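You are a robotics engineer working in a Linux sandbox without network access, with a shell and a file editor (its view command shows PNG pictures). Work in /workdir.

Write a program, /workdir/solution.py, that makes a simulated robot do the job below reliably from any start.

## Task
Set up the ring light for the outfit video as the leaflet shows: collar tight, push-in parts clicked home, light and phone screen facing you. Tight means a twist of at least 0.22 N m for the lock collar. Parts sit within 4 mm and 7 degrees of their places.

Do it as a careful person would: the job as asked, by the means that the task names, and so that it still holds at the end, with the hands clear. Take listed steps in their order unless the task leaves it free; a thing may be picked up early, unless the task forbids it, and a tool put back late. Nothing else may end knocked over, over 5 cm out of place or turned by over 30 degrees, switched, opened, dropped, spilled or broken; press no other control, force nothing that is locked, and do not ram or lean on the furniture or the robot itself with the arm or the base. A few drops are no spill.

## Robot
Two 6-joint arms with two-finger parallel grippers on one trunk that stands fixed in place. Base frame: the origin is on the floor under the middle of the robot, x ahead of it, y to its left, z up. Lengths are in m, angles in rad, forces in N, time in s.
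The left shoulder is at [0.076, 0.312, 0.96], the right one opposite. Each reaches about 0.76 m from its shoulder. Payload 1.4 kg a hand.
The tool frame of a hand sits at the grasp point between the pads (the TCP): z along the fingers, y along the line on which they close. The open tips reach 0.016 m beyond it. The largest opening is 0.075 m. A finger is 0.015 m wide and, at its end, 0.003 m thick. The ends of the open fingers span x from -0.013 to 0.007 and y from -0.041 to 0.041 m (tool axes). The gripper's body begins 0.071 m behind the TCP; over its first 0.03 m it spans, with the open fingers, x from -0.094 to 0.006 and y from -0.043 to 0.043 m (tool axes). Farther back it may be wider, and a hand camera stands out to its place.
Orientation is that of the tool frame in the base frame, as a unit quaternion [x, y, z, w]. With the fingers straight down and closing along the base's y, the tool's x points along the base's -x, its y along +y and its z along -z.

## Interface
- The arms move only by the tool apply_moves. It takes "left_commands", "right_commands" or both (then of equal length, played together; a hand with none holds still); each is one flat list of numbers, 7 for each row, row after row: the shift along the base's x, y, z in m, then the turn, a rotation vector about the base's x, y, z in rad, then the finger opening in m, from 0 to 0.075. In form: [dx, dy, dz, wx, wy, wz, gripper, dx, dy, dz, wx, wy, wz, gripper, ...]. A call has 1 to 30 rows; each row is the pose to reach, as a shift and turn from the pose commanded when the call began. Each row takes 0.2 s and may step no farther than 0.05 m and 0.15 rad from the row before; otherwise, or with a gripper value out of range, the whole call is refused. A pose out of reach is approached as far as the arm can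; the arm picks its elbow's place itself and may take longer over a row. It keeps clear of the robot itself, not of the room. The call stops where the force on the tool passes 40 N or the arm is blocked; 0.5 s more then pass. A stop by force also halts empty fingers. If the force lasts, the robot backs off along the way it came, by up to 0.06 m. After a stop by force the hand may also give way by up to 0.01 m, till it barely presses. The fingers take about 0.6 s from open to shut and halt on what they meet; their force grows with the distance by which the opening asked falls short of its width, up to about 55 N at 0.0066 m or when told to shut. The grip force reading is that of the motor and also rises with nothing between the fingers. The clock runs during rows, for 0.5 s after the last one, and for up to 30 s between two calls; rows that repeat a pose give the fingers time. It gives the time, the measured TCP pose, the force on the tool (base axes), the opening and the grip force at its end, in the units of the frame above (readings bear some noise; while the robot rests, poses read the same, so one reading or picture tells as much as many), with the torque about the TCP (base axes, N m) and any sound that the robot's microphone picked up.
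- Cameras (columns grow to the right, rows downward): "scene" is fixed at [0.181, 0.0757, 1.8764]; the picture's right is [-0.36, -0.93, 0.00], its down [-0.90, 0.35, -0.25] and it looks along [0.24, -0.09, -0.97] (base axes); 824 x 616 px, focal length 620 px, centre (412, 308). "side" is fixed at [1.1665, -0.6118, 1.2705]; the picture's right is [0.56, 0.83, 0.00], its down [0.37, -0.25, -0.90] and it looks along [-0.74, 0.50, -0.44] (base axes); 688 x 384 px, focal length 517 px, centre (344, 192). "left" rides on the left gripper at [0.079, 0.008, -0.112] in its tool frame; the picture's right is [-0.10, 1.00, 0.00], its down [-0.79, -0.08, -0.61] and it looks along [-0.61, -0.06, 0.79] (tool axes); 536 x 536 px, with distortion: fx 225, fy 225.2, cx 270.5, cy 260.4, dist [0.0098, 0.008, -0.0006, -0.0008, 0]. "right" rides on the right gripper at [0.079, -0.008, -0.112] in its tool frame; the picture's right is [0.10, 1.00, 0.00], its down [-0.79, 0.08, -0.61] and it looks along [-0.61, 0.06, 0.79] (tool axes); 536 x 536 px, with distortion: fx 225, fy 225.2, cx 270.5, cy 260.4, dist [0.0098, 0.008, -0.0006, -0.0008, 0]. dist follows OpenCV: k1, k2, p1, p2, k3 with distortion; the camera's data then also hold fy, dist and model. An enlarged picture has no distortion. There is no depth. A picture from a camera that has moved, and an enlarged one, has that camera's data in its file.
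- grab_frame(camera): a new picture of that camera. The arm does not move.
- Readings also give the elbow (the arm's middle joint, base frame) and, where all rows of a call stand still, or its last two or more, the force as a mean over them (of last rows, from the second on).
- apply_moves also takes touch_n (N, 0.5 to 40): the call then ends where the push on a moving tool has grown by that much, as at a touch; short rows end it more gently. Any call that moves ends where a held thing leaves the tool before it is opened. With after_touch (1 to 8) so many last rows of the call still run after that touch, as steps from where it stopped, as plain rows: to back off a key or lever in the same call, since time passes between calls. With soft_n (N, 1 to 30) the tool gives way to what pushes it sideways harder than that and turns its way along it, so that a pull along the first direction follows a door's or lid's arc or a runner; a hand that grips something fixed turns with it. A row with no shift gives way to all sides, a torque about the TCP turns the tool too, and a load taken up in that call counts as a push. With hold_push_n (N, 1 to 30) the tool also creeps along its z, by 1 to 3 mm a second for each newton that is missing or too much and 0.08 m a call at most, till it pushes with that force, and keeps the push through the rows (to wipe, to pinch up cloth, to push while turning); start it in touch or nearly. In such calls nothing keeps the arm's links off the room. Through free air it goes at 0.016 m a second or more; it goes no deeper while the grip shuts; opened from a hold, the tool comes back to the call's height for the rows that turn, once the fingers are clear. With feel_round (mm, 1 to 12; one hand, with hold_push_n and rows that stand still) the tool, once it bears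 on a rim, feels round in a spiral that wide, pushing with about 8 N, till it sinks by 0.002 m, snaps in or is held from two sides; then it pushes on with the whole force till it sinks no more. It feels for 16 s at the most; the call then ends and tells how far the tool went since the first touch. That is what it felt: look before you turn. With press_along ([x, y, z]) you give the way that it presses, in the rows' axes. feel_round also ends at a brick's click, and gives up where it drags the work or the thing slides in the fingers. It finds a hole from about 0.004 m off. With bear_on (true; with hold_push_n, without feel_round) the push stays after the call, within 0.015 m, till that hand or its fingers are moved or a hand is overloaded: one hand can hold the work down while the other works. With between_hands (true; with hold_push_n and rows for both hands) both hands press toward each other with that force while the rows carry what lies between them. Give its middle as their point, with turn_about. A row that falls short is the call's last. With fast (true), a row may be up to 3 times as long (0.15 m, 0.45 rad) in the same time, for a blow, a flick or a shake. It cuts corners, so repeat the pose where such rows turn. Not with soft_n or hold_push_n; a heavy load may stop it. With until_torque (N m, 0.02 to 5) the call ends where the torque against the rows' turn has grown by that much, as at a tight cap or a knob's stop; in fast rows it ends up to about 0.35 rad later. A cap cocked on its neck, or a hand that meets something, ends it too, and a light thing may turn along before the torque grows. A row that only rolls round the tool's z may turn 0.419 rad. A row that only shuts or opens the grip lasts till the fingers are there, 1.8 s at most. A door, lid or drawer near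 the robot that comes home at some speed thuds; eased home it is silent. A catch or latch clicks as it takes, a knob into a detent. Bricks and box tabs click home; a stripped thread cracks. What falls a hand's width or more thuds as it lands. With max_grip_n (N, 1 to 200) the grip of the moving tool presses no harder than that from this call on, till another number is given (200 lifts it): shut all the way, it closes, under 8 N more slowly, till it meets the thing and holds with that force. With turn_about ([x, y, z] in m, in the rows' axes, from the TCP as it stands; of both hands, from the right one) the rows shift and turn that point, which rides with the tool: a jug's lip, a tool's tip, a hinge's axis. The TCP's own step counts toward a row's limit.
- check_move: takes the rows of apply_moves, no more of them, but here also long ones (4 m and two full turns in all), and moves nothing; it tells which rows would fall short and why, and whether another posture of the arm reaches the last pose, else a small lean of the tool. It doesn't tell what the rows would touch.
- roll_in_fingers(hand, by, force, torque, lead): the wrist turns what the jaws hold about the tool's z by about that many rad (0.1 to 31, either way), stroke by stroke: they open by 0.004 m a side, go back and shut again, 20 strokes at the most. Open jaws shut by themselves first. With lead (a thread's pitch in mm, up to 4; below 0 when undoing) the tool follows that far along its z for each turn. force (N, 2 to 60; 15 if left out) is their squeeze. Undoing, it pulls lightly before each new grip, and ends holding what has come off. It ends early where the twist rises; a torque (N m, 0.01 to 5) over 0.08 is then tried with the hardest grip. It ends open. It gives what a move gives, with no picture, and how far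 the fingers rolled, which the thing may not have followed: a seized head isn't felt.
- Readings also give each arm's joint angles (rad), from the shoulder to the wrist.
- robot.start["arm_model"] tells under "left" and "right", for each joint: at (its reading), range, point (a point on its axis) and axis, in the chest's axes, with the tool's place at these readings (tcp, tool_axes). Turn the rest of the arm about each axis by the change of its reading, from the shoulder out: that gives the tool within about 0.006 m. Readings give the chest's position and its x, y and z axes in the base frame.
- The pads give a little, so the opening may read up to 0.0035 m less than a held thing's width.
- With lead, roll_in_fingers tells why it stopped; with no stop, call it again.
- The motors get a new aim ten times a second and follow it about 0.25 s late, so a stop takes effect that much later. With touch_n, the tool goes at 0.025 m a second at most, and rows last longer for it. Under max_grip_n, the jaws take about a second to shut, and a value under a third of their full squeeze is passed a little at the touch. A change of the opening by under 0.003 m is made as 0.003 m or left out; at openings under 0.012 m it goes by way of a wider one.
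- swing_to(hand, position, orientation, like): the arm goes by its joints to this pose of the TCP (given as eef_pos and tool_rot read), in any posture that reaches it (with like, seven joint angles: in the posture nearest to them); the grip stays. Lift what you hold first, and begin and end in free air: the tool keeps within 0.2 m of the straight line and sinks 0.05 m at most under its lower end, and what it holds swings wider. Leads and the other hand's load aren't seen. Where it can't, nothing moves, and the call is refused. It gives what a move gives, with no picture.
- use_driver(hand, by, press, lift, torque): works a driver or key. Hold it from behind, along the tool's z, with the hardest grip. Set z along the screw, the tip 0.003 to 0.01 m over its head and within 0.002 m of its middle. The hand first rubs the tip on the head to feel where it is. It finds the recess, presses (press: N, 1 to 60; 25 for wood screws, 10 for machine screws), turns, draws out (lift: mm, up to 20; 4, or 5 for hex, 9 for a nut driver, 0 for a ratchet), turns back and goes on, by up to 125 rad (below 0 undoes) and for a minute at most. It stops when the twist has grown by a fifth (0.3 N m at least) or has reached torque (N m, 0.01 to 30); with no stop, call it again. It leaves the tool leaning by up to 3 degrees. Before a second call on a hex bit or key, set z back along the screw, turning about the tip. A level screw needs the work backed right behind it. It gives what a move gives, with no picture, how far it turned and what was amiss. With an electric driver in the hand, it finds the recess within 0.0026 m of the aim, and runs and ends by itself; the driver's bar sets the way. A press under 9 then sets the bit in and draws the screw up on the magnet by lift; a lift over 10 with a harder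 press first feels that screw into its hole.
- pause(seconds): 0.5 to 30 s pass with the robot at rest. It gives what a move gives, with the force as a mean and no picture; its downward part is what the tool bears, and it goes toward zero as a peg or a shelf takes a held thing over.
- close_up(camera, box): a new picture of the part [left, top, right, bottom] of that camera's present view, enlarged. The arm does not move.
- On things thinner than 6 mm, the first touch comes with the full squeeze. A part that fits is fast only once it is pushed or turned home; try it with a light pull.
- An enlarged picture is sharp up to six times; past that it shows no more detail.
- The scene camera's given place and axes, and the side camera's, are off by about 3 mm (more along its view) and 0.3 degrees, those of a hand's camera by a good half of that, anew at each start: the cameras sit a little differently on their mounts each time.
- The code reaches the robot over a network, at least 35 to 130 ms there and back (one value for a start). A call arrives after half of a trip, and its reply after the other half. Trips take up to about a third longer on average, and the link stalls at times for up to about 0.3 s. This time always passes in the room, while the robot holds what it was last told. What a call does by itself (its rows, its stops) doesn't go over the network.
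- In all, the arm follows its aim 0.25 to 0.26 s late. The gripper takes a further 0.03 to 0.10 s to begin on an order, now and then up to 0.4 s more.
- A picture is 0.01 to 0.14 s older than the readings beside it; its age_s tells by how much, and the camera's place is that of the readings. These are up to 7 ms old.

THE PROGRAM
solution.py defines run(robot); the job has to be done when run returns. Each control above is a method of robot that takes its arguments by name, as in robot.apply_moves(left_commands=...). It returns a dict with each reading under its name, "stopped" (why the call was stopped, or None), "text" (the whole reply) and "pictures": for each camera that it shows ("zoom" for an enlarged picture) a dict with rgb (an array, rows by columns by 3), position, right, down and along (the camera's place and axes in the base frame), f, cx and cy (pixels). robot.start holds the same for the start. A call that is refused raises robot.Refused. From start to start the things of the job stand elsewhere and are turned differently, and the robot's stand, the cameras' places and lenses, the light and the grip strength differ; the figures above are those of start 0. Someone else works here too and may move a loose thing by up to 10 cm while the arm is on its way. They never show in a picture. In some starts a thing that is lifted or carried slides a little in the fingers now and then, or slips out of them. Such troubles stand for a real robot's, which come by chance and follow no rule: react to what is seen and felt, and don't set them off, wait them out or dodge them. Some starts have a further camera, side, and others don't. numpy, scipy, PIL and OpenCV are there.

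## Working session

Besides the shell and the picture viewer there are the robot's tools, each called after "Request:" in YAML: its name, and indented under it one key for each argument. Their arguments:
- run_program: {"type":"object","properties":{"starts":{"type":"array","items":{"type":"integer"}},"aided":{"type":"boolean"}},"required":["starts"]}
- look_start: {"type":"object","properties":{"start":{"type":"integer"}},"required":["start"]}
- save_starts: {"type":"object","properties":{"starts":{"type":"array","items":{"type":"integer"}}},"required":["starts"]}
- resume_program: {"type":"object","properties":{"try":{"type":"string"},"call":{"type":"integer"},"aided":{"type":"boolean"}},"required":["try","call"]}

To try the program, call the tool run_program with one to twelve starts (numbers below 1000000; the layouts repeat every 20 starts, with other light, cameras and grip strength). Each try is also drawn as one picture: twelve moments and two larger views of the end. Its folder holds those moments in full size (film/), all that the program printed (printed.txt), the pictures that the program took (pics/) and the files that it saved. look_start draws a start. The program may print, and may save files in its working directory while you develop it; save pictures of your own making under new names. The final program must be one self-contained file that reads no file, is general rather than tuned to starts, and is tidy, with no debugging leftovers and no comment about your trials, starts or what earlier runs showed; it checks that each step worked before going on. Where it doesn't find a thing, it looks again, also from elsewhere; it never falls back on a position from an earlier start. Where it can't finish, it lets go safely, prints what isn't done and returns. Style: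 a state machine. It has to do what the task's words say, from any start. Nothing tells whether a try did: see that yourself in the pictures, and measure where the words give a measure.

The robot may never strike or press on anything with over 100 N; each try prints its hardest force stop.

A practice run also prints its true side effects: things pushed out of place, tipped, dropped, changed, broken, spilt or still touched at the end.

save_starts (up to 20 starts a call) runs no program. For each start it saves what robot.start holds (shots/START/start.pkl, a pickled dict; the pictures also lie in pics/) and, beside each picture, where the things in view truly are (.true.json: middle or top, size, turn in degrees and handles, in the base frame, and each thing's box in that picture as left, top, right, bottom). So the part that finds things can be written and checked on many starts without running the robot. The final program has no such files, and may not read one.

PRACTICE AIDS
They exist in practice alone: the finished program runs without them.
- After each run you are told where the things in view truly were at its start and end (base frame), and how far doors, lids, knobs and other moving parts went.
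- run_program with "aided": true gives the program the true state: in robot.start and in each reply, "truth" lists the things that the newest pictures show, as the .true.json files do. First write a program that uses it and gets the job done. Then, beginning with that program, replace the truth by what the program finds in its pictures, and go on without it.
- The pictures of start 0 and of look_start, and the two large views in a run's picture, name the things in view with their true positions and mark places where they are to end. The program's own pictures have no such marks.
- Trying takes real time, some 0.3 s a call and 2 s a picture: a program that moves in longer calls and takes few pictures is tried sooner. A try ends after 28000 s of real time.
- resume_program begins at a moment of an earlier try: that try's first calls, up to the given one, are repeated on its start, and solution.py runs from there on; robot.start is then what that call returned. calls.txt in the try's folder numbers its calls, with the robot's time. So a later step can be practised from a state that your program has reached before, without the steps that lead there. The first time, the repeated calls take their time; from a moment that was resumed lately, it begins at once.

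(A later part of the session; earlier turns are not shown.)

```bash
cd /workdir; cat src/a_math.py src/b_shapes.py
```

```text
"""Assemble the ring light stand as its leaflet shows.

Every part has a small solid model. Its edges are fitted to the camera pictures, and one Kalman filter turns the fits
into the places of the parts and the errors of the arms and cameras. A planner picks grips (setting a part down and
taking it anew where one grip will not do), the soft joints are driven with their friction and stiffness allowed for,
and a state machine goes through the leaflet, checking each step before the next.
"""
import contextlib
import itertools
from dataclasses import dataclass
from functools import cached_property

import cv2
import numpy as np
from scipy.spatial import ConvexHull
from scipy.spatial.transform import Rotation

cv2.setNumThreads(1)

PI = np.pi
MM = 1e-3
UP = np.array([0., 0., 1.])
ORIGIN = np.zeros(3)


class Setback(Exception):
    """A step did not work out; the state machine looks again and retries."""


# ---------------------------------------------------------------------------------------------------------------------
# Poses (4 x 4 matrices, or stacks of them) and twists (shift, then rotation vector)

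def norm(v):
    return np.linalg.norm(v, axis=-1)


def unit(v):
    return v / (norm(v)[..., None] + 1e-12)


def cross(a, b):
    return np.stack([a[..., i] * b[..., j] - a[..., j] * b[..., i] for i, j in ((1, 2), (2, 0), (0, 1))], -1)


def skew(v):
    return np.array([[0, -v[2], v[1]], [v[2], 0, -v[0]], [-v[1], v[0], 0]])


def shift(v):
    T = np.zeros(np.shape(v)[:-1] + (4, 4)) + np.eye(4)
    T[..., :3, 3] = v
    return T


def turn(axis, angle):
    T = np.zeros(np.shape(angle) + (4, 4)) + np.eye(4)
    i, j = (axis + 1) % 3, (axis + 2) % 3
    T[..., i, i] = T[..., j, j] = np.cos(angle)
    T[..., j, i] = np.sin(angle)
    T[..., i, j] = -T[..., j, i]
    return T


def inv(T):
    back = np.zeros_like(T) + np.eye(4)
    back[..., :3, :3] = np.swapaxes(T[..., :3, :3], -1, -2)
    back[..., :3, 3] = -np.einsum('...ij,...j->...i', back[..., :3, :3], T[..., :3, 3])
    return back


def apply(T, points):
    return points @ np.swapaxes(T[..., :3, :3], -1, -2) + (T[:3, 3] if T.ndim == 2 else T[..., None, :3, 3])


def twist(x, about=ORIGIN):
    T = np.eye(4)
    T[:3, :3] = cv2.Rodrigues(np.array(x[3:], float))[0]
    T[:3, 3] = about + x[:3] - T[:3, :3] @ about
    return T


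def untwist(T, about=ORIGIN):
    return np.r_[apply(T, about) - about, Rotation.from_matrix(T[:3, :3]).as_rotvec()]


def difference(goal, T):
    """The twist about T's origin that takes T to goal."""
    return untwist(goal @ inv(T), T[:3, 3])


def adjoint(T):
    A = np.zeros((6, 6))
    A[:3, :3] = A[3:, 3:] = T[:3, :3]
    A[:3, 3:] = skew(T[:3, 3]) @ T[:3, :3]
    return A


def raised(T, height):
    return shift(np.multiply.outer(height, UP)) @ T


def upright(up):
    """A rotation that turns this direction of a part upward."""
    up = np.array(up, float)
    side = unit(cross(up, UP)) if abs(up[2]) < .999 else np.array([1., 0, 0])
    return twist(np.r_[ORIGIN, side * np.arccos(np.clip(up[2], -1, 1))])


def heading(T):
    return np.arctan2(T[..., 1, 0], T[..., 0, 0])


# ---------------------------------------------------------------------------------------------------------------------
# Arm kinematics

JOINT_AXES = (2, 1, 1, 1, 0, 2)
JOINT_PLACES = shift(np.array([[0, 0, 0], [20, 0, 0], [0, 0, 264], [-60, 0, 245], [0, 0, 74], [0, 0, 35.3]]) * MM)
TOOL_PLACE = shift([.044, 0, .131])
LOWEST = np.array([-2.58, -1.535, .035, -1.535, -1.535, -2.059])
HIGHEST = np.array([2.58, 2.059, 3.054, 1.535, 1.535, 2.059])
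COMPLIANCE = np.array([.0125, .014, .0132, .105, .105, .1])
DEAD_BAND = np.array([3., 15., 6.5, 6., 7., 5.]) * MM
STICK_SLIP = np.array([1.7, 3.5, 4., 3.5, 2., 2.]) * MM


def link_poses(shoulder, q):
    """Poses of the six links and of the tool."""
    poses = [shoulder]
    for k, axis in enumerate(JOINT_AXES):
        poses.append(poses[-1] @ JOINT_PLACES[k] @ turn(axis, q[..., k]))
    return poses[1:] + [poses[-1] @ TOOL_PLACE]


def joint_twists(shoulder, q):
    """Columns: the tool's twist about the origin for each joint."""
    links = link_poses(shoulder, q)
    axes = np.stack([T[..., :3, axis] for T, axis in zip(links, JOINT_AXES)], -2)
    places = np.stack([T[..., :3, 3] for T in links[:6]], -2)
    return np.swapaxes(np.concatenate([cross(places, axes), axes], -1), -1, -2)


def joint_angles(shoulder, T):
    """Joint angles that give the tool these poses; past its reach the elbow's angle comes out under its limit."""
    x, z, wrist = (v @ shoulder[:3, :3] for v in (T[..., :3, 0], T[..., :3, 2], T[..., :3, 3] - shoulder[:3, 3]))
    wrist = wrist - .044 * x - .1663 * z
    q1 = np.arctan2(wrist[..., 1], wrist[..., 0])
    c, s = np.cos(q1), np.sin(q1)
    (x_out, x_side), (z_out, z_side) = ((c * v[..., 0] + s * v[..., 1], c * v[..., 1] - s * v[..., 0]) for v in (x, z))
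    q5 = -np.arcsin(np.clip(z_side, -1, 1))
    pitch = (np.arctan2(z_out, z[..., 2]) + 1) % (2 * PI) - 1
    c, s = np.cos(pitch), np.sin(pitch)
    q6 = np.arctan2(np.cos(q5) * x_side + np.sin(q5) * (s * x_out + c * x[..., 2]), c * x_out - s * x[..., 2])
    out, up = np.hypot(wrist[..., 0], wrist[..., 1]) - .02 - .074 * s, wrist[..., 2] - .074 * c
    upper, fore = .264, np.hypot(.06, .245)
    cosine = (out ** 2 + up ** 2 - upper ** 2 - fore ** 2) / (2 * upper * fore)
    bend = np.where(cosine < 1, np.arccos(np.clip(cosine, -1, 1)), -1.)
    q2 = np.arctan2(out, up) - np.arctan2(fore * np.sin(bend), upper + fore * np.cos(bend))
    q3 = bend + np.arctan2(.06, .245)
    return np.stack([q1, q2, q3, pitch - q2 - q3, q5, q6], -1)


def strain(q):
    """Cost of a posture: it grows toward the joints' limits and the stretched elbow, and is endless at them."""
    room = np.minimum(q - LOWEST, HIGHEST - q)
    cost = ((np.maximum(.3 - room, 0) / .2) ** 2).sum(-1) + (np.maximum(1. - q[..., 2], 0) / .25) ** 2
    cost += (np.maximum(.65 - q[..., 2], 0) / .08) ** 2 + .1 * q[..., 5] ** 2 + .3 * q[..., 4] ** 4
    return np.where((room.min(-1) > .04) & (q[..., 2] > .42), cost, np.inf)
# ---------------------------------------------------------------------------------------------------------------------
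# Solid models (sizes in mm where they are given, in m once built)

class Loft:
    """A round or rounded rectangular section drawn along z; the profile lists (height, inset or None for the axis)."""

    def __init__(self, colour, section, profile, at=(0, 0, 0), tipped=False, crease=52):
        circular = np.isscalar(section)
        half_x, half_y, radius = (section,) * 3 if circular else section
        if circular:
            steps = 12 if radius > 40 else 7 if radius > 6 else 4
        else:
            steps = 4 if radius > 2.6 else 2 if radius > .9 else 1
        share = np.arange(steps + (not circular)) / steps
        quarter = np.repeat(np.arange(4), len(share))
        angle = (quarter + np.tile(share, 4)) * PI / 2
        signs = np.array([[1, 1], [-1, 1], [-1, -1], [1, -1]])[quarter]
        rings = np.zeros((len(profile), len(angle), 3))
        for ring, (height, inset) in zip(rings, profile):
            ring[:, 2] = height
            if inset is not None:
                corner = max(radius - inset, .15)
                ring[:, :2] = signs * (np.array([half_x, half_y]) - inset - corner)
                ring[:, :2] += corner * np.c_[np.cos(angle), np.sin(angle)]
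        self.colour = colour
        self.frame = shift(np.array(at) * MM) @ turn(0, PI / 2 * tipped)
        self.local = rings.reshape(-1, 3) * MM
        self.vertices = V = apply(self.frame, self.local)
        n, m = len(angle), len(profile)
        i, j = np.divmod(np.arange((m - 1) * n), n)
        after = (j + 1) % n
        self.faces = F = np.c_[i * n + j, i * n + after, (i + 1) * n + after, (i + 1) * n + j]
        self.normals = unit(cross(V[F[:, 2]] - V[F[:, 0]], V[F[:, 3]] - V[F[:, 1]]) * 1e6)
        below = np.where(i > 0, i - 1, m - 2 if profile[0] == profile[-1] else 0) * n + j
        edges = np.r_[F[:, [0, 1]], F[:, [1, 2]]]
        real = norm(V[edges[:, 0]] - V[edges[:, 1]]) > 1e-6
        self.edges = edges[real]
        self.sides = np.r_[np.c_[i * n + j, below], np.c_[i * n + j, i * n + after]][real]
        bend = self.normals[self.sides].prod(1).sum(1)
        self.sharp = (bend < np.cos(np.radians(crease))) & ((np.arange(len(edges)) < len(F))[real] | (radius < 2.6))

    def prism(self):
        """Corners of the eight-sided prism round it."""
        (x, y, high), low = self.local.max(0), self.local[:, 2].min()
        cut = max(x + y - self.local[:, :2].sum(1).max(), 1e-4)
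        outline = [(a * u, b * v) for a in (-1, 1) for b in (-1, 1) for u, v in ((x - cut, y), (x, y - cut))]
        return apply(self.frame, np.array([(u, v, z) for u, v in outline for z in (low, high)]))


def surface_points(quads, spacing):
    """Points spread over four-cornered faces, one to a cell of the given size."""
    points = []
    for a, b, c, d in quads:
        u, v = (np.linspace(0, 1, 2 + int(max(norm(e), norm(f)) / spacing)) for e, f in ((b - a, c - d), (d - a, c - b)))
        u, v = u[:, None, None], v[None, :, None]
        points.append(((1 - v) * (a + u * (b - a)) + v * (d + u * (c - d))).reshape(-1, 3))
    points = np.concatenate(points)
    points = points[np.argsort(-norm(points - points.mean(0)))]
    return points[np.unique(np.round(points / spacing * 1.3), axis=0, return_index=True)[1]]


class Hulls:
    """Convex pieces fixed to one frame, for clearance and for what they hide."""

    def __init__(self, *pieces):
        self.pieces = pieces
        self.corners = np.concatenate(pieces)
        self.low, self.high = self.corners.min(0), self.corners.max(0)
        planes = [np.unique(ConvexHull(piece).equations.round(5) + 0., axis=0) for piece in pieces]
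        most = max(map(len, planes))
        self.planes = np.stack([p[np.arange(most) % len(p)] for p in planes], 1).astype('f4')

    def heights(self, points):
        flat = self.planes.reshape(-1, 4)
        return (flat[:, :3] @ points.T.astype('f4') + flat[:, 3:]).reshape(*self.planes.shape[:2], -1)

    def gap(self, T, points, enough):
        """Least distance to the points (below zero inside), up to enough."""
        middle = apply(T, (self.low + self.high) / 2)
        half = abs(T[:3, :3]) @ (self.high - self.low) / 2 + enough
        for axis in (1, 2, 0):
            points = points[abs(points[:, axis] - middle[axis]) < half[axis]]
        return self.heights(apply(inv(T), points)).max(0).min(initial=enough)

    def hides(self, T, eye, points):
        heights = self.heights(apply(inv(T), np.r_[[eye], points]))
        start, fall = heights[..., :1], heights[..., :1] - heights[..., 1:]
        meets = start / np.where(fall == 0, 1e-9, fall)
        enters = np.where(fall >= 0, meets, 0).max(0).clip(0)
        leaves = np.where(fall < 0, meets, 1).min(0).clip(None, .997)
        return (enters < leaves).any(0)

    @cached_property
    def cloud(self):
        triangles = np.concatenate([piece[ConvexHull(piece).simplices] for piece in self.pieces])
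        return surface_points(triangles[:, [0, 1, 2, 2]], .016)


class Shape:
    """Lofts joined into one body."""

    def __init__(self, *lofts):
        self.lofts = lofts
        self.first_vertex = np.cumsum([0] + [len(loft.vertices) for loft in lofts])
        self.first_face = np.cumsum([0] + [len(loft.faces) for loft in lofts])
        self.vertices = np.concatenate([loft.vertices for loft in lofts])
        self.normals = np.concatenate([loft.normals for loft in lofts])
        self.sharp = np.concatenate([loft.sharp for loft in lofts])
        self.faces = np.concatenate([loft.faces + n for loft, n in zip(lofts, self.first_vertex)])
        self.edges = np.concatenate([loft.edges + n for loft, n in zip(lofts, self.first_vertex)])
        self.sides = np.concatenate([loft.sides + n for loft, n in zip(lofts, self.first_face)])
        self.offsets = (self.normals * self.vertices[self.faces[:, 0]]).sum(1)
        self.low, self.high = self.vertices.min(0), self.vertices.max(0)
        self.middle = (self.low + self.high) / 2
        self.radius = norm(self.vertices - self.middle).max()

    def sway(self, mm):
        """The angles about its own axes that move its surface by so much."""
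        half = (self.high - self.low) / 2
        return np.minimum(mm * MM / np.sqrt(half @ half - half ** 2), .25)

    def spread(self, mm, T):
        """Covariance of a twist about its middle, when it lies at T, that moves its surface by so much."""
        A = np.kron(np.eye(2), T[:3, :3]) * np.r_[[mm * MM] * 3, self.sway(mm)]
        return A @ A.T

    @cached_property
    def hulls(self):
        return Hulls(*[loft.prism() for loft in self.lofts if np.ptp(loft.local[:, 2]) > MM])

    @cached_property
    def cloud(self):
        return surface_points(self.vertices[self.faces], .005 if self.radius < .1 else .007)

    def cast(self, eye, points):
        """For the rays from eye to the points: the share of the way to the first hit (or inf), and the loft hit."""
        rays = points - eye
        first, hit = np.full(len(rays), np.inf), np.full(len(rays), -1)
        depth = self.offsets - self.normals @ eye
        ways, corners = unit(rays), self.vertices - eye
        for k in range(len(self.lofts)):
            toward = unit(corners[self.first_vertex[k]:self.first_vertex[k + 1]])
            axis = unit(toward.mean(0))
            cone = (toward @ axis).min()
            near = np.flatnonzero(ways @ axis >= (cone - 1e-7 if cone > 0 else -1))
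            front = self.first_face[k] + np.flatnonzero(depth[self.first_face[k]:self.first_face[k + 1]] < 0)
            if len(near) and len(front):
                quads = corners[self.faces[front]]
                walls = cross(np.roll(quads, -1, 1), quads)
                ray, face = np.nonzero(np.logical_and.reduce([rays[near] @ walls[:, n].T >= -1e-14 for n in range(4)]))
                ray, face = near[ray], front[face]
                share = depth[face] / np.minimum((rays[ray] * self.normals[face]).sum(1), -1e-12)
                np.minimum.at(first, ray, share)
                hit[ray[share <= first[ray]]] = k
        return first, hit

    def hides(self, T, eye, points):
        back = inv(T)
        return self.cast(apply(back, eye), apply(back, points))[0] < 1 - 2 * MM / norm(points - eye)


def solid(low, high, foot=None, head=None):
    """Profile of a block, with a chamfer (inset, height) at its foot or head."""
    lower = [(low, foot[0]), (low + foot[1], 0)] if foot else [(low, 0)]
    upper = [(high - head[1], 0), (high, head[0])] if head else [(high, 0)]
    return [(low, None), *lower, *upper, (high, None)]


def tube(low, high, wall, lead=0):
    """Profile of a wall, with a lead-in at its upper inner edge."""
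    rim = [(high, wall - lead), (high - 2, wall)] if lead else [(high, wall)]
    return [(low, 0), (high, 0), *rim, (low, wall), (low, 0)]


def box(x, y, z):
    return np.array(list(itertools.product(x, y, z))) * MM


def rod(axis, ends, centre, radius):
    """Corners of an eight-sided rod along a coordinate axis."""
    angles = (np.arange(8) + .5) * PI / 4
    ring = np.array(centre) + radius * 1.05 * np.c_[np.cos(angles), np.sin(angles)]
    return np.concatenate([np.insert(ring, axis, end, 1) for end in ends]) * MM


# ---------------------------------------------------------------------------------------------------------------------
# The robot's own body

BLADE = np.array([(x, y, z) for z, back, thick in ((16.5, -8, 3.2), (-40, -62, 15)) for x in (6, back) for y in (0, thick)])
FINGER = (BLADE * MM, box((-66, 6), (0, 22), (-67, -40)), box((-101, -66), (0, 22), (-67, -47)))
PALM = (box((-96, 7), (-46, 46), (-91, -67)), rod(2, (-195, -91), (-44, 0), 30), box((-95, -70), (-14, 14), (-115, -91)))
CAMERA_STALK = box((-15, 72), (-12, 12), (-125, -113))
CAMERA_CASE = np.array([(x, y, z) for x, z in ((68, -120), (86, -102), (104, -120), (86, -138)) for y in (-21, 21)]) * MM
LIMBS = {1: Hulls(box((-36, 36), (-38, 38), (30, 295))),
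         2: Hulls(box((-92, -28), (-36, 36), (40, 275))),
         3: Hulls(rod(0, (-100, 0), (0, 74), 35), box((-85, 35), (-36, 36), (-30, 45)))}
STAND = Hulls(box((100, 130), (-400, 400), (-110, -66)))
_hands = {}


def hand_hulls(opening, camera=True):
    """The gripper in the tool frame."""
    key = round(opening / MM), camera
    if key not in _hands:
        fingers = [(piece + [0, key[0] * MM / 2, 0]) * [1, side, 1] for piece in FINGER for side in (-1, 1)]
        _hands[key] = Hulls(*fingers, *PALM, *([CAMERA_STALK, CAMERA_CASE] if camera else []))
    return _hands[key]


# ---------------------------------------------------------------------------------------------------------------------
# The parts. Each has its origin under its middle and its front toward -y, as it stands in the finished stand.

OPEN = .075
X, Y, Z = (1, 0, 0), (0, 1, 0), (0, 0, 1)
FINGERTIP = np.array([-.001, 0, .015])


@dataclass
class Hold:
    """Grips on one spot of a part, at any pitch, that close along a direction (None: along any radius)."""
    closing: tuple
    spot: tuple
    width: float
    cost: float = 0.
    pad: float = -1.


@dataclass(eq=False)
class Kind:
    shape: Shape
    turns: int = 1
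    holds: tuple = ()
    rests: tuple = ((0, 0, 1),)
    mass: float = .03
    squeeze: float = 200.
    squash: float = 0.
    loose: bool = True
    thin: bool = False

    @cached_property
    def symmetries(self):
        return turn(2, np.arange(self.turns) * 2 * PI / self.turns)

    @property
    def round(self):
        return self.turns > 4

    @cached_property
    def grips(self):
        """Tool poses in the part's frame that the part itself leaves free, with their widths and costs."""
        found = []
        pitches = turn(1, np.radians(np.arange(0, 360, 10)))
        for hold in self.holds:
            width = hold.width * MM
            hand = hand_hulls(min(width + .014, OPEN))
            needed = min(.004, (OPEN - width) / 2 - .001)
            ways = [hold.closing, np.negative(hold.closing)] if hold.closing else turn(2, np.arange(24) * PI / 12)[:, :3, 0]
            for way, pitch, (depth, cost) in itertools.product(ways, pitches, GRIP_DEPTHS):
                T = shift(np.array(hold.spot) * MM) @ inv(upright(way)) @ turn(0, PI / 2) @ pitch
                T = T @ shift([-hold.pad * MM, 0, -depth])
                if hand.gap(T, self.shape.cloud, .005) > needed:
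                    found.append((T, width, hold.cost + cost))
        return tuple(map(np.array, zip(*found)))


def band_hold(bearing, slant):
    """A grip on the ring's band, so far round from its top, that is slanted from its rims toward its faces."""
    outward = np.array([np.sin(bearing), 0, np.cos(bearing)])
    closing = outward * np.cos(slant) + [0, np.sin(slant), 0]
    return Hold(tuple(closing), 68 * outward + [0, -1, 103], 25 * np.cos(slant) + 18 * np.sin(slant), 1 + 2 * abs(bearing), -4.)


GRIP_DEPTHS = ((.001, 0.), (.006, .15), (.0105, .6))
SIDES = ((1, 0, 0), (-1, 0, 0), (0, 1, 0), (0, -1, 0))
FLAT = ((0, 0, 1), (0, 0, -1))
POST = (0, 45, 0)
BAYS = ((-92, -36, 0), (-24, -36, 0))
PIN = (42, -36, 0)
DOCK = (98, -36, 0)
SOCKET = 135.6

BASE = Kind(Shape(
    Loft('white', (130, 75, 12), solid(0, 15, head=(2.5, 3))),
    *[Loft('black', (23.6, 28.6, 3), tube(15, 25, 2.9, 1.8), bay) for bay in BAYS],
    *[Loft('yellow', (2, 8, .2), solid(15, 15.3), np.add(bay, (x, 0, 0))) for bay in BAYS for x in (-8, 8)],
    Loft('grey', 2.8, solid(15, 27), PIN),
    Loft('black', (19.6, 10.6, 5), tube(15, 30.6, 2.9, 1.8), DOCK),
    Loft('copper', (13, 13, 2), [(15, None), (15, -4.3), (25, 0), (73.2, 0), (73.2, None)], POST),
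    Loft('copper', (9.25, 9.25, .5), solid(73.2, 85, head=(1.8, 3)), POST),
    Loft('grey', 7.5, solid(85, 109), POST),
    Loft('grey', (4.6, 4.6, .5), solid(109, 129, head=(1.5, 3)), POST)),
    holds=(Hold(X, (0, 45, 55), 29), Hold(Y, (0, 45, 55), 29)), mass=0.)
BATTERY = Kind(Shape(
    Loft('blue', (20, 25, 2), solid(0, 25.3, (1.5, 2), (1.5, 2.3))),
    Loft('white', (12, 17, .2), tube(25.3, 25.4, 1.27)),
    Loft('white', (7.3, 2.85, .2), solid(25.3, 25.4))),
    2, (Hold(X, (0, 0, 18), 40), Hold(Y, (0, 0, 18), 50), Hold(X, (0, 0, 12), 40, .5), Hold(Y, (0, 0, 12), 50, .5)),
    FLAT + SIDES)
REMOTE = Kind(Shape(
    Loft('yellow', (16, 7, 3.3), solid(0, 52, (1.7, 1.9), (2.1, 4.1))),
    Loft('black', 8, solid(7, 7.5), (0, 0, 34), tipped=True)),
    1, (Hold(X, (0, 0, 38), 32), Hold(X, (0, 0, 26), 32, .3), Hold(X, (0, 0, 12), 32, 1), Hold(Z, (0, 0, 26), 52, 1)),
    FLAT + SIDES)
KNOB = Kind(Shape(
    Loft('copper', 13, [(12, None), (12, 10), (0, 10), (0, 0), (14.9, 0), (19, .94), (19, None)])),
    24, (Hold(None, (0, 0, 10), 26), Hold(None, (0, 0, 15), 26, .8), Hold(Z, (0, 0, 9.5), 19, 1)), FLAT + SIDES[:1])
COLLAR = Kind(Shape(
    Loft('copper', 19, [(0, 10.7), (0, 1), (1, 0), (15, 0), (16, 1), (16, 10.7), (0, 10.7)], crease=40)),
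    24, (Hold(None, (0, 0, 9), 38), Hold(None, (0, 0, 13), 38, .8), Hold(Z, (0, 0, 8), 16, 1)), FLAT + SIDES[:1])
MICROPHONE = Kind(Shape(
    Loft('grey', 4, solid(0, 14.2, (1.4, 2))),
    Loft('grey', 11, solid(14.2, 46, (2, 2))),
    Loft('grey', 10, solid(46, 78, head=(3.1, 4.9)))),
    24, (Hold(None, (0, 0, 36), 22), Hold(None, (0, 0, 60), 20, .3)), SIDES[:1])
WINDSHIELD = Kind(Shape(
    Loft('red', 18, [(32, None), (32, 7), (3, 7), (0, 5.1), (0, 2.1), (3, 0), (30.3, 0), (38.2, 2), (44, 9.4), (44, None)])),
    24, (Hold(None, (0, 0, 22), 36),), FLAT[:1] + SIDES[:1], .005, 30., .006)
CROSSBAR = Kind(Shape(
    Loft('black', (16, 16, 6), tube(0, 11.4, 6)),
    *[Loft('black', (67.5, 13.46, 1), solid(0, 11.4), (x, 0, 0)) for x in (-83.5, 83.5)],
    Loft('copper', (11.27, 11.27, 4.5), tube(11.4, 26, 4.7, 1.8), (-SOCKET, 0, 0)),
    Loft('grey', 10.27, tube(11.4, 26, 6, 1.8), (SOCKET, 0, 0))),
    1, (Hold(Y, (0, 0, 6), 32), Hold(Y, (-30, 0, 6), 27, 2), Hold(Y, (30, 0, 6), 27, 2)), FLAT + SIDES[2:], .1)
CRADLE = Kind(Shape(
    Loft('white', (6, 6, .5), solid(0, 15.3, (1.2, 2))),
    Loft('white', (39.8, 8.6, 1), solid(15.3, 17.6)),
    Loft('white', (39.9, 8.7, 4), tube(17.6, 40.4, 3.6, 1.9)),
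    Loft('white', (13.84, 1.67, 1), solid(40.4, 78), (0, 7.47, 0))),
    1, (Hold(Y, (0, 0, 30), 17.4), Hold(X, (0, 7.47, 58), 27.7, 1)), SIDES[2:], loose=False)
RING = Kind(Shape(
    Loft('black', 80, [(-8.15, 25), (-8.15, 0), (5.23, 0), (5.23, 25), (-8.15, 25)], (0, 0, 103), tipped=True),
    Loft('white', 80, [(5.23, 25), (5.23, 0), (10.44, 2), (10.44, 23), (5.23, 25)], (0, 0, 103), tipped=True),
    Loft('black', (9, 9, 3), tube(0, 17, 3.7)),
    Loft('black', (11, 9, 1), solid(17, 26))),
    1, (Hold(Y, (0, -1, 170.5), 18.6), *[band_hold(*np.radians(angles)) for angles in itertools.product(
        (0, -25, 25, -55, 55, -90, 90), (0, 30, 42, 54))]), SIDES[2:], .1, loose=False)
PHONE = Kind(Shape(
    Loft('pink', (35, 4, 2.5), solid(0, 142, (1.5, 2), (1.5, 3))),
    Loft('black', (33.1, 67.1, .3), solid(4, 4.2), (0, 0, 71.1), tipped=True)),
    1, (Hold(Y, (0, 0, 122), 8), Hold(X, (0, 0, 115), 70, 7), Hold(X, (0, 0, 71), 70, 7)), SIDES[2:], .15, loose=False,
    thin=True)

TABLE_HEIGHT = .72
BOARD_HEIGHT = .009
RESTS = ((-360, -120, 0), (-180, -120, 0))
REST_SIZE = (6, 25, 6)
BOARD = Kind(Shape(
    Loft('wood', (440, 165, .5), tube(-9, 1, 5)),
    Loft('wood', (42, 11, 4), tube(0, 12, 4), (-345, -20, 0)),
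    Loft('wood', (11.5, 11.5, 4), tube(0, 12, 4), (-215, -20, 0)),
    *[Loft('wood', (*REST_SIZE[:2], .5), solid(0, REST_SIZE[2]), rest) for rest in RESTS],
    Loft('wood', 12, tube(0, 13, 6.5), (220, 76, 0)),
    Loft('wood', (21.5, 12, 4), tube(0, 12, 4), (370, -22, 0))), loose=False)
HOLDERS = {RING: (-300, 100, 0), PHONE: (-345, -20, 0), CRADLE: (-215, -20, 0)}
LEAFLET = Kind(Shape(
    Loft('white', (210, 148.5, .2), solid(-2, 0), (0, 74.2, 130), tipped=2 / 3),
    Loft('white', (210, 95, .2), solid(0, 3), (0, 95, 0))), loose=False)
```

```bash
cd /workdir; cat src/d_arm.py src/e_scene.py
```

```text
# ---------------------------------------------------------------------------------------------------------------------
# One arm: its readings, its true pose, and rows that allow for its soft, sticky joints

GRAVITY = 9.81
LINK_MASSES = ((1, (0, 0, .13), 1.2), (2, (-.05, 0, .12), 1.), (3, (.03, 0, .06), .45), (4, (0, 0, .02), .35),
               (5, (0, 0, .03), .6))
WOBBLE = np.array([2.5, 3., 3., 3., 3., 3.]) * MM
USUAL_ERRORS = np.r_[np.zeros(12), -2, 0, 0, 0, -1, -.7, 1.5, .7, 5] * MM
ERROR_SPREAD = np.r_[WOBBLE, [.008] * 3, [.05] * 3, [.001] * 6, .0015, .0015, .005]
BACKLASH = .004
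NO_WRENCH = np.zeros(6)
JOINT_CHOICES = np.array(list(itertools.product((0, 1), repeat=6)))


def camera_pose(picture):
    left, _, right = np.linalg.svd(np.c_[picture['right'], picture['down'], picture['along']])
    T = shift(np.array(picture['position'], float))
    T[:3, :3] = left @ right
    return T


def wrench(force, at, torque=ORIGIN):
    """A force at a point, and a torque, as one wrench about the origin."""
    return np.r_[force, cross(np.asarray(at), np.asarray(force)) + torque]


class Arm:
    def __init__(self, world, side):
        start = world.robot.start
        self.world, self.side, self.sign = world, side, 1 if side == 'left' else -1
        self.shoulder = np.array(start['chest position']) + [.06, .3 * self.sign, 0]
        self.parent = Frame(world.state, None, shift(self.shoulder), [.01] * 3 + [.008] * 3)
        self.errors = USUAL_ERRORS.copy()
        self.play, self.drag, self.band = np.zeros(6), np.zeros(6), DEAD_BAND.copy()
        self.held, self.weight, self.held_width, self.in_step = None, 0., 0., False
        self.q = None
        self.read(start)
        self.aim, self.opening = self.q.copy(), OPEN
        world.state.join(self, ERROR_SPREAD)
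        picture = start['pictures'][side]
        self.mount = inv(self.tool(self.q)) @ camera_pose(picture)
        self.camera = Frame(world.state, self, self.mount, [.0017] * 3 + [.003] * 3)
        self.camera.name, self.camera.picture = side, picture
        self.home = np.array([.75 * self.sign, -.25, 1.5, 1.4, 0, 0])

    def tool(self, q):
        return link_poses(shift(self.shoulder), q)[-1]

    def parked(self):
        return abs(self.q - self.home).max() < .1

    def read(self, reply):
        a = reply[self.side + '_joint angles']
        self.note_angles(np.array([a[0], a[1], a[3], a[4], a[5] - PI / 2, a[6]]) * [-self.sign, 1, 1, 1, -self.sign, -self.sign])
        self.width = reply[self.side + '_width']
        self.force, self.torque = np.array(reply[self.side + '_ft_force']), np.array(reply[self.side + '_ft_torque'])

    def read_camera(self, picture):
        """A picture's pose tells the joint angles at its own time, and more finely."""
        miss = untwist(camera_pose(picture) @ inv(self.tool(self.q) @ self.mount))
        twists = joint_twists(shift(self.shoulder), self.q)
        self.note_angles(self.q + np.linalg.solve(twists.T @ twists + 1e-4 * np.eye(6), twists.T @ miss))

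    def note_angles(self, q):
        if self.q is not None:
            self.play = np.clip(self.play + (q - self.q) / BACKLASH, -1, 1)
        self.q, self.known = q, {}
        self.effects = self.error_effects(q, self.play)

    def error_effects(self, q, play):
        """How wobble, offsets, backlash and sag take the joints from their readings."""
        links = link_poses(np.eye(4), q)
        reaches = [(k, mass, apply(links[k], np.array(centre))) for k, centre, mass in LINK_MASSES]
        loads = [GRAVITY * sum(mass * cross(links[j][:3, 1], at - links[j][:3, 3]) @ -UP for k, mass, at in reaches if k >= j)
                 for j in (1, 2, 3)]
        return np.c_[np.eye(6), np.eye(6), np.diag(play), np.eye(6)[:, 1:4] * loads]

    def angles(self):
        return self.q + self.effects @ self.errors

    def links(self):
        if 'links' not in self.known:
            self.known['links'] = self.true_links(self.q)
        return self.known['links']

    def pose(self):
        return self.links()[-1]

    def twists(self):
        if 'twists' not in self.known:
            self.known['twists'] = joint_twists(self.parent.local, self.angles()) @ self.effects
        return self.known['twists']

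    def correct(self, step):
        self.errors, self.known = self.errors + step, {}

    def solve(self, T):
        """The readings at which the tool truly has these poses."""
        return joint_angles(self.parent.local, T) - self.effects @ self.errors

    def true_links(self, q):
        return link_poses(self.parent.local, q + self.effects @ self.errors)

    def body(self, links, opening):
        """Its convex pieces with their poses."""
        return [(hand_hulls(opening), links[-1])] + [(hulls, links[k]) for k, hulls in LIMBS.items()]

    def give(self, q, push):
        """How far the joints' springs yield under the load and a wrench that the tool exerts."""
        true = q + self.effects @ self.errors
        if self.held:
            centre = apply(self.true_links(q)[-1] @ self.held.local, self.held.kind.shape.middle * [1, 1, .5])
            push = push + wrench(self.weight * UP, centre)
        return push @ joint_twists(self.parent.local, true) * COMPLIANCE

    def send(self, aims, openings, **options):
        """Command joint aims, row after row. Returns why the robot stopped, if it did."""
        todo = list(zip(aims, openings))
        while todo:
            origin = self.tool(self.aim)
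            rows, sent, last = [], [self.aim], np.zeros(6)
            while todo and len(rows) < 30 and norm(last[3:]) < 2.7:
                row = difference(self.tool(todo[0][0]), origin)
                if norm(row[:3] - last[:3]) > .049 or norm(row[3:] - last[3:]) > .147:
                    todo.insert(0, ((todo[0][0] + sent[-1]) / 2, todo[0][1]))
                    continue
                aim, self.opening = todo.pop(0)
                rows.append([*row, self.opening])
                sent.append(aim)
                last = row
            stopped = self.world.move(**{self.side + '_commands': np.ravel(rows).tolist()}, **options)
            self.aim = self.q.copy() if stopped else sent[-1]
            if stopped:
                self.slacken()
                return stopped
        return None

    def slacken(self, q=None):
        """Command outright the pose at which the arm rests (or that of q): stops and contacts leave the command unsure."""
        aim = (self.q if q is None else q) + self.give(self.q, NO_WRENCH)
        T, (a, b, c, d, e, f) = self.tool(aim), aim.tolist()
        self.drag, self.in_step = np.zeros(6), False
        with contextlib.suppress(self.world.robot.Refused):
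            self.world.note(self.world.robot.swing_to(
                hand=self.side, position=T[:3, 3].tolist(), orientation=Rotation.from_matrix(T[:3, :3]).as_quat().tolist(),
                like=[-self.sign * a, b, 0., c, d, PI / 2 - self.sign * e, -self.sign * f]))
            self.aim = aim
            return
        log('SWING REFUSED')

    def follow(self, path, opening=None, pushes=None, free=True, **options):
        """Take the joint readings through a path. Where it is not free, the hand touches something at its end."""
        start, dragged = self.q, self.drag
        aims, anchor, play = [], start.copy(), self.play
        for before, q, push in zip([start, *path], path, [NO_WRENCH] * len(path) if pushes is None else pushes):
            moving = abs(q - anchor) > .0008
            self.drag = np.where(moving, np.sign(q - anchor), self.drag)
            anchor = np.where(moving, q, anchor)
            play = np.clip(play + (q - before) / BACKLASH, -1, 1)
            aims.append(q + self.band * self.drag + self.give(q, push))
        stopped = self.send(aims, [self.opening if opening is None else opening] * len(aims), **options)
        self.play = np.where(abs(path - start).max(0) > 4 * BACKLASH, play, self.play)
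        self.note_angles(self.q)
        keep = np.exp(-abs(self.q - start).max() / .2)
        self.errors[:6] *= keep
        self.world.state.renew(slice(self.slot.start, self.slot.start + 6), WOBBLE, keep)
        if free and not stopped:
            if self.in_step and keep > .8 and self.q[2] > .85:
                overshoot = ((self.q - path[-1]) * self.drag * (self.drag * dragged < 0)).clip(-.006, .006)
                self.band = np.clip(self.band - .12 * overshoot, .5 * DEAD_BAND, 1.7 * DEAD_BAND)
            self.aim = self.q + self.band * self.drag + self.give(self.q, NO_WRENCH)
        self.in_step = free and not stopped
        return stopped

    def paced(self, path, pace):
        """Rows along a path of joint angles, easing in and out; pace is the longest step of the tool."""
        tools = self.tool(path)
        steps = np.maximum(norm(np.diff(tools[:, :3, 3], axis=0)), norm(np.diff(tools[:, :3, :3], axis=0)).max(1) / 3)
        marks = np.r_[0, np.cumsum(steps + 1e-9)]
        count = int(np.ceil(marks[-1] / pace)) + 2
        speeds = np.minimum(np.arange(1, count + 1), np.arange(count, 0, -1) - .3).clip(None, 2.)
        return np.stack([np.interp(np.cumsum(speeds) / speeds.sum() * marks[-1], marks, q) for q in path.T], 1)

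    def straight(self, T, start=None, count=9):
        """Joint readings along the straight way of the tool to T."""
        start = self.pose() if start is None else start
        way = difference(T, start)
        path = self.solve(np.array([twist(way * share, start[:3, 3]) @ start for share in np.linspace(0, 1, count)]))
        if (path[:, 2] < .25).any() or (np.minimum(path - LOWEST, HIGHEST - path) < -.03).any():
            raise Setback(f'the {self.side} arm cannot reach there')
        return path.clip(LOWEST, HIGHEST)

    def line(self, T, pace=.012, **options):
        return self.follow(self.paced(self.straight(T), pace), **options)

    def settle(self, T, across=.0012, upward=.0012, angle=.02, point=None, tries=3):
        """Bring the tool close to T, judged at a point that it carries, with only those joints that are worth the jolt."""
        tolerances = np.array([across, across, upward, angle, angle, angle])
        for _ in range(tries):
            at = self.pose()[:3, 3] if point is None else apply(self.pose(), point)
            miss = untwist(T @ inv(self.pose()), at) / tolerances
            effects = adjoint(shift(-at)) @ joint_twists(self.parent.local, self.angles()) / tolerances[:, None]
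            chosen = effects * JOINT_CHOICES[:, None]
            steps = np.linalg.pinv(chosen) @ miss
            left = norm(miss - steps @ effects.T) ** 2 + ((chosen * STICK_SLIP) ** 2).sum((1, 2))
            best = left.argmin()
            log('  settle', miss * tolerances * 1e3, JOINT_CHOICES[best], steps[best] * 1e3)
            if miss @ miss < max(1.3, left[best] + .4):
                break
            self.drag = np.where(abs(steps[best]) > .0008, self.drag, self.drag.clip(-.5, .5))
            self.follow(self.q + np.outer([.5, 1], steps[best]))

    def work_fingers(self, opening, **options):
        """Open or shut with the joints' springs slack."""
        self.drag = np.zeros(6)
        return self.send([self.q + self.give(self.q, NO_WRENCH)] * 3, [self.opening, opening, opening], **options)
# ---------------------------------------------------------------------------------------------------------------------
# The work place: looking at it, and keeping clear of it

SHARPEST_ZOOM = 6
FINEST_SCALE = 4.
GOOD_FIT = .42
SURE_FIT = .68
STARTLING = 30.
EDGE_ON = .2
OUT_OF_REACH = 'out of reach'


class World:
    def __init__(self, robot):
        self.robot, self.state = robot, Filter()
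        self.left, self.right = self.arms = Arm(self, 'left'), Arm(self, 'right')
        picture = robot.start['pictures']['scene']
        self.scene = Frame(self.state, None, camera_pose(picture), [.003, .003, .005] + [.005] * 3)
        self.scene.name, self.scene.picture = 'scene', picture
        self.things = []
        self.board, self.leaflet = self.add('board', BOARD), self.add('leaflet', LEAFLET)
        self.board.local = shift((TABLE_HEIGHT + BOARD_HEIGHT) * UP)
        self.fixtures = [STAND.cloud + robot.start['chest position']]
        self.random = np.random.default_rng(0)
        self.clicked = False

    def add(self, name, kind):
        self.things.append(Thing(self.state, name, kind))
        return self.things[-1]

    def other(self, arm):
        return self.right if arm is self.left else self.left

    def move(self, **order):
        return self.note(self.robot.apply_moves(**order))

    def note(self, reply):
        for arm in self.arms:
            arm.read(reply)
        self.clicked |= 'snap' in str(reply.get('heard'))
        return reply['stopped'] or (OUT_OF_REACH if OUT_OF_REACH in reply['text'] else None)

    def picture(self, camera, points, margin=.01):
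        """An enlarged picture that takes in these points, or None if they lie outside the camera's view."""
        whole = camera.picture
        size = np.array(whole['rgb'].shape[1::-1])
        local = apply(inv(camera.pose()), points)
        depth = local[:, 2].clip(.03)
        pixels = local[:, :2] / depth[:, None] * whole['f'] + [whole['cx'], whole['cy']]
        rim = margin * whole['f'] / depth.mean()
        low, high = (pixels.min(0) - rim).clip(0, size), (pixels.max(0) + rim).clip(0, size)
        if (high - low).min() < 2 * rim:
            return None
        zoom = max(1, min(SHARPEST_ZOOM, FINEST_SCALE / MM * depth.mean() / whole['f'], *(size / (high - low))))
        corner = ((low + high - size / zoom) / 2).clip(0, size - size / zoom)
        return self.enlarge(camera, np.r_[corner, corner + size / zoom].round().astype(int).tolist())

    def enlarge(self, camera, area):
        picture = self.robot.close_up(camera=camera.name, box=area)['pictures']['zoom']
        if camera.parent:
            camera.parent.read_camera(picture)
        return View(picture, camera)

    def screens(self, camera, thing, placed=True):
        """What may hide the thing from the camera; all that there is, if the thing's place isn't known."""
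        eye = camera.pose()[:3, 3]
        way = thing.middle() - eye
        found = [(hand_hulls(arm.width, False), arm.pose()) for arm in self.arms if arm.camera is camera]
        found += [piece for arm in self.arms if arm.camera is not camera for piece in arm.body(arm.links(), arm.width)]
        for other in self.things:
            if other.known and other is not thing:
                toward = other.middle() - eye
                spans = np.arcsin(np.minimum([other.shape.radius / norm(toward), thing.shape.radius / norm(way)], 1))
                if (unit(toward) @ unit(way) > np.cos(spans.sum()) or spans.max() > 1.5) if placed else not other.rides_on(thing):
                    found.append((other.shape, other.pose()))
        return found

    def fit(self, view, thing):
        """The thing's fit in the view, sought farther afield if it is not well found where it should be."""
        view.T = view.camera.pose()
        cov, screens = self.state.spread(thing, view.camera, thing.middle()), self.screens(view.camera, thing)
        angle = min(1., .03 / thing.shape.radius)
        near = fit_shape(view, thing.shape, thing.pose(), 2 * cov + spread_matrix(.7, angle), screens)
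        if not near or near.merit > SURE_FIT:
            return near
        far = fit_shape(view, thing.shape, thing.pose(), 3 * cov + spread_matrix(4, 5 * angle), screens)
        return far if far and far.merit > near.merit + .08 else near

    def sight(self, view, thing):
        """Fit the thing in the view and learn from it. Returns the fit, or None if it is not there."""
        fit = self.fit(view, thing)
        if not fit or fit.merit < GOOD_FIT:
            return None
        way = fit.about - view.T[:3, 3]
        blur = np.r_[way * (.1 + .3 / fit.outline.scale) * MM / (2 * thing.shape.radius), ORIGIN]
        discount = np.linalg.inv(np.eye(6) + fit.weight @ np.outer(blur, blur))
        if thing.kind.thin and abs(unit(way) @ thing.pose()[:3, 1]) < EDGE_ON:
            discount *= .01
        fit.weight, fit.pull = discount @ fit.weight, discount @ fit.pull
        move = untwist(fit.T @ inv(thing.pose()), fit.about)
        cov = self.state.spread(thing, view.camera, fit.about)
        if move @ np.linalg.solve(np.eye(6) + fit.weight @ cov, fit.weight @ move) > STARTLING:
            thing.allow(move, fit.about)
        self.state.learn(thing, view.camera, fit.T, fit.about, fit.weight, fit.pull)
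        return fit

    def corners(self, thing):
        return apply(thing.pose(), thing.shape.hulls.corners)

    def doubt(self, thing, other, at=None):
        """The largest standard deviation of a point's place against another frame."""
        cov = self.state.spread(thing, other, thing.middle() if at is None else at)
        return np.sqrt(np.linalg.eigvalsh(cov[:3, :3])[-1])

    def look(self, camera, *things, focus=None):
        """One picture of the things (or of the focus points); returns those that were seen."""
        points = np.concatenate([self.corners(thing) for thing in things]) if focus is None else focus
        view = self.picture(camera, points, .006 + 2 * max(self.doubt(thing, camera) for thing in things))
        return [thing for thing in things if view and self.sight(view, thing)]

    def misses(self, thing, mm):
        """Whether the scene camera has a clear view of the thing's place and doesn't find it within about so far."""
        thing.loosen([mm, mm, 0], [0, 0, 0] if thing.parent else [0, 0, np.degrees(thing.shape.sway(mm)).min()])
        view = self.picture(self.scene, self.corners(thing), .015)
        outline = view and Outline(view, thing.shape, thing.pose(), self.screens(self.scene, thing))
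        return bool(view) and outline.count > max(2 * FEW_POINTS, .6 * outline.unscreened) and not self.sight(view, thing)

    def floor(self, points, margin=.003):
        """Height of the board or table under the points."""
        T = self.board.pose()
        local = apply(inv(T), points)
        on_board = (abs(local[..., :2]) < BOARD.shape.high[:2] + margin).all(-1)
        return points[..., 2] - local[..., 2] - BOARD_HEIGHT * ~on_board

    def obstacles(self, arm=None, without=()):
        """Points on all that the arm has to keep clear of."""
        clouds = [apply(thing.pose(), thing.shape.cloud) for thing in self.things
                  if thing.known and thing not in without and not (arm and thing.carrier() is arm)]
        if arm:
            other = self.other(arm)
            clouds += [apply(T, hulls.cloud) for hulls, T in other.body(other.links(), OPEN)]
        return np.concatenate(clouds + self.fixtures).astype('f4')

    def floor_gap(self, pieces):
        corners = np.concatenate([apply(T, hulls.corners) for hulls, T in pieces])
        return (corners[:, 2] - self.floor(corners)).min()

    def gap(self, pieces, cloud, enough=.02):
        """Clearance of convex pieces from the cloud and from the floor."""
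        return min(self.floor_gap(pieces), *(hulls.gap(T, cloud, enough) for hulls, T in pieces))

    def arm_gap(self, arm, q, cloud, opening=None, enough=.02):
        links = arm.true_links(q)
        pieces = arm.body(links, max(arm.opening, arm.width) if opening is None else opening)
        pieces += [(thing.shape.hulls, links[-1] @ inv(arm.pose()) @ thing.pose())
                   for thing in self.things if thing.carrier() is arm]
        return self.gap(pieces, cloud, enough)

    def route(self, arm, goal, opening):
        """A way through joint space that keeps clear of everything."""
        if goal[2] < .3 or (np.minimum(goal - LOWEST, HIGHEST - goal) < 0).any():
            raise Setback(f'the {arm.side} arm cannot reach there')
        cloud, start = self.obstacles(arm), arm.q
        ends = [self.arm_gap(arm, q, cloud, opening) for q in (start, goal)]

        def span(a, b):
            return abs(a - b) @ [.5, .5, .4, .25, .17, .12]

        def dense(vias):
            stops = [start, *vias, goal]
            legs = [np.linspace(a, b, int(span(a, b) / .03) + 2)[1:] for a, b in zip(stops, stops[1:])]
            return np.concatenate([[start], *legs])

        def clear(path):
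            tips = arm.tool(path)[:, :3, 3]
            needed = np.minimum(ends[0] + .2 * norm(tips - tips[0]), ends[1] + .2 * norm(tips - tips[-1])).clip(None, .022)
            return all(self.arm_gap(arm, path[k], cloud, opening) > needed[k] - .004 for k in self.random.permutation(len(path)))

        def escapes(q):
            lifts = arm.solve(raised(arm.true_links(q)[-1], np.array([.05, .1, .16])))
            tucked = [q + share * (arm.home - q) * [0, 1, 1, 1, 0, 0] for share in (.3, .6, 1)]
            leaned = [q + [0, -angle, angle / 2, 0, 0, 0] for angle in (.3, .6)]
            return [[via] for via in [*lifts, *tucked, *leaned] if np.isfinite(strain(via))] + [[]]

        ways = [a + b for a in escapes(start) for b in escapes(goal)]
        ways.sort(key=lambda vias: len(dense(vias)))
        strays = (start + goal + arm.home) / 3 + self.random.normal(size=(150, 6)) * .45
        ways += [[*self.pick(escapes(start)), via, *self.pick(escapes(goal))] for via in strays[np.isfinite(strain(strays))]]
        for vias in ways:
            path = dense(vias)
            if clear(path):
                return path
        raise Setback(f'the {arm.side} arm finds no clear way')

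    def pick(self, choices):
        return choices[self.random.integers(len(choices))]

    def travel(self, arm, goal, opening=None, pace=.036):
        """Move an arm to joint readings through free air."""
        widest = max(arm.opening, arm.width, opening or 0)
        stopped = arm.follow(arm.paced(self.route(arm, goal, widest), pace), opening)
        if stopped:
            raise Setback(f'the {arm.side} arm was stopped: {stopped}')

    def stow(self):
        """Choose for each arm a resting posture that hides little of the table from the scene camera, and go there."""
        table = np.stack(np.meshgrid(np.arange(.27, .6, .03), np.arange(-.7, .6, .03), TABLE_HEIGHT), -1).reshape(-1, 3)
        for arm in self.arms:
            def hidden(q):
                pieces = arm.body(arm.true_links(q), OPEN)
                return np.any([hulls.hides(T, self.scene.pose()[:3, 3], table) for hulls, T in pieces], 0).sum()

            postures = [arm.home + [swing * arm.sign, -lean, lean, 0, 0, 0] for swing, lean in ((0, 0), (.2, .1), (.4, .2), (.6, .3))]
            arm.home = min(postures, key=hidden)
            self.park(arm)

    def park(self, arm):
        if not arm.parked():
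            self.travel(arm, arm.home)

    def visit(self, point, distance, liking=None):
        """Bring the camera of the nearer arm, or else of the other, to where it sees the point. Returns that arm."""
        for arm in sorted(self.arms, key=lambda arm: norm(arm.shoulder - point)):
            self.park(self.other(arm))
            q = self.vantage(arm, point, distance, liking)
            if q is not None:
                self.travel(arm, q)
                return arm
        return None

    def vantage(self, arm, point, distance, liking=None):
        """Joint readings from which the arm's camera has a clear view of the point."""
        bearing, dip, lean, far = (grid.ravel() for grid in np.meshgrid(
            np.radians(np.arange(-180, 180, 15)), np.radians([20, 32, 45, 58, 70]), [.1, .35], distance * np.array([1, 1.3, 1.7])))
        ways = np.c_[np.cos(bearing) * np.cos(dip), np.sin(bearing) * np.cos(dip), -np.sin(dip)]
        tools = shift(point - ways * far[:, None]) @ turn(2, bearing) @ turn(1, PI / 2 + dip + lean) @ shift(-arm.mount[:3, 3])
        q = arm.solve(tools)
        costs = .3 * strain(q) + 2 * (far / distance - 1) + .1 * abs(q - arm.q).sum(1) + (liking(ways, q) if liking else 0)
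        cloud, other = self.obstacles(arm), self.other(arm)
        screens = [(thing.shape, thing.pose()) for thing in self.things if thing.known] + other.body(other.links(), other.width)
        for k in np.argsort(costs)[:np.isfinite(costs).sum()]:
            eye, near = point - ways[k] * far[k], [point - ways[k] * .035]
            if self.arm_gap(arm, q[k], cloud, enough=.04) > .035 and not any(s.hides(T, eye, np.array(near))[0] for s, T in screens):
                return q[k]
        return None
```

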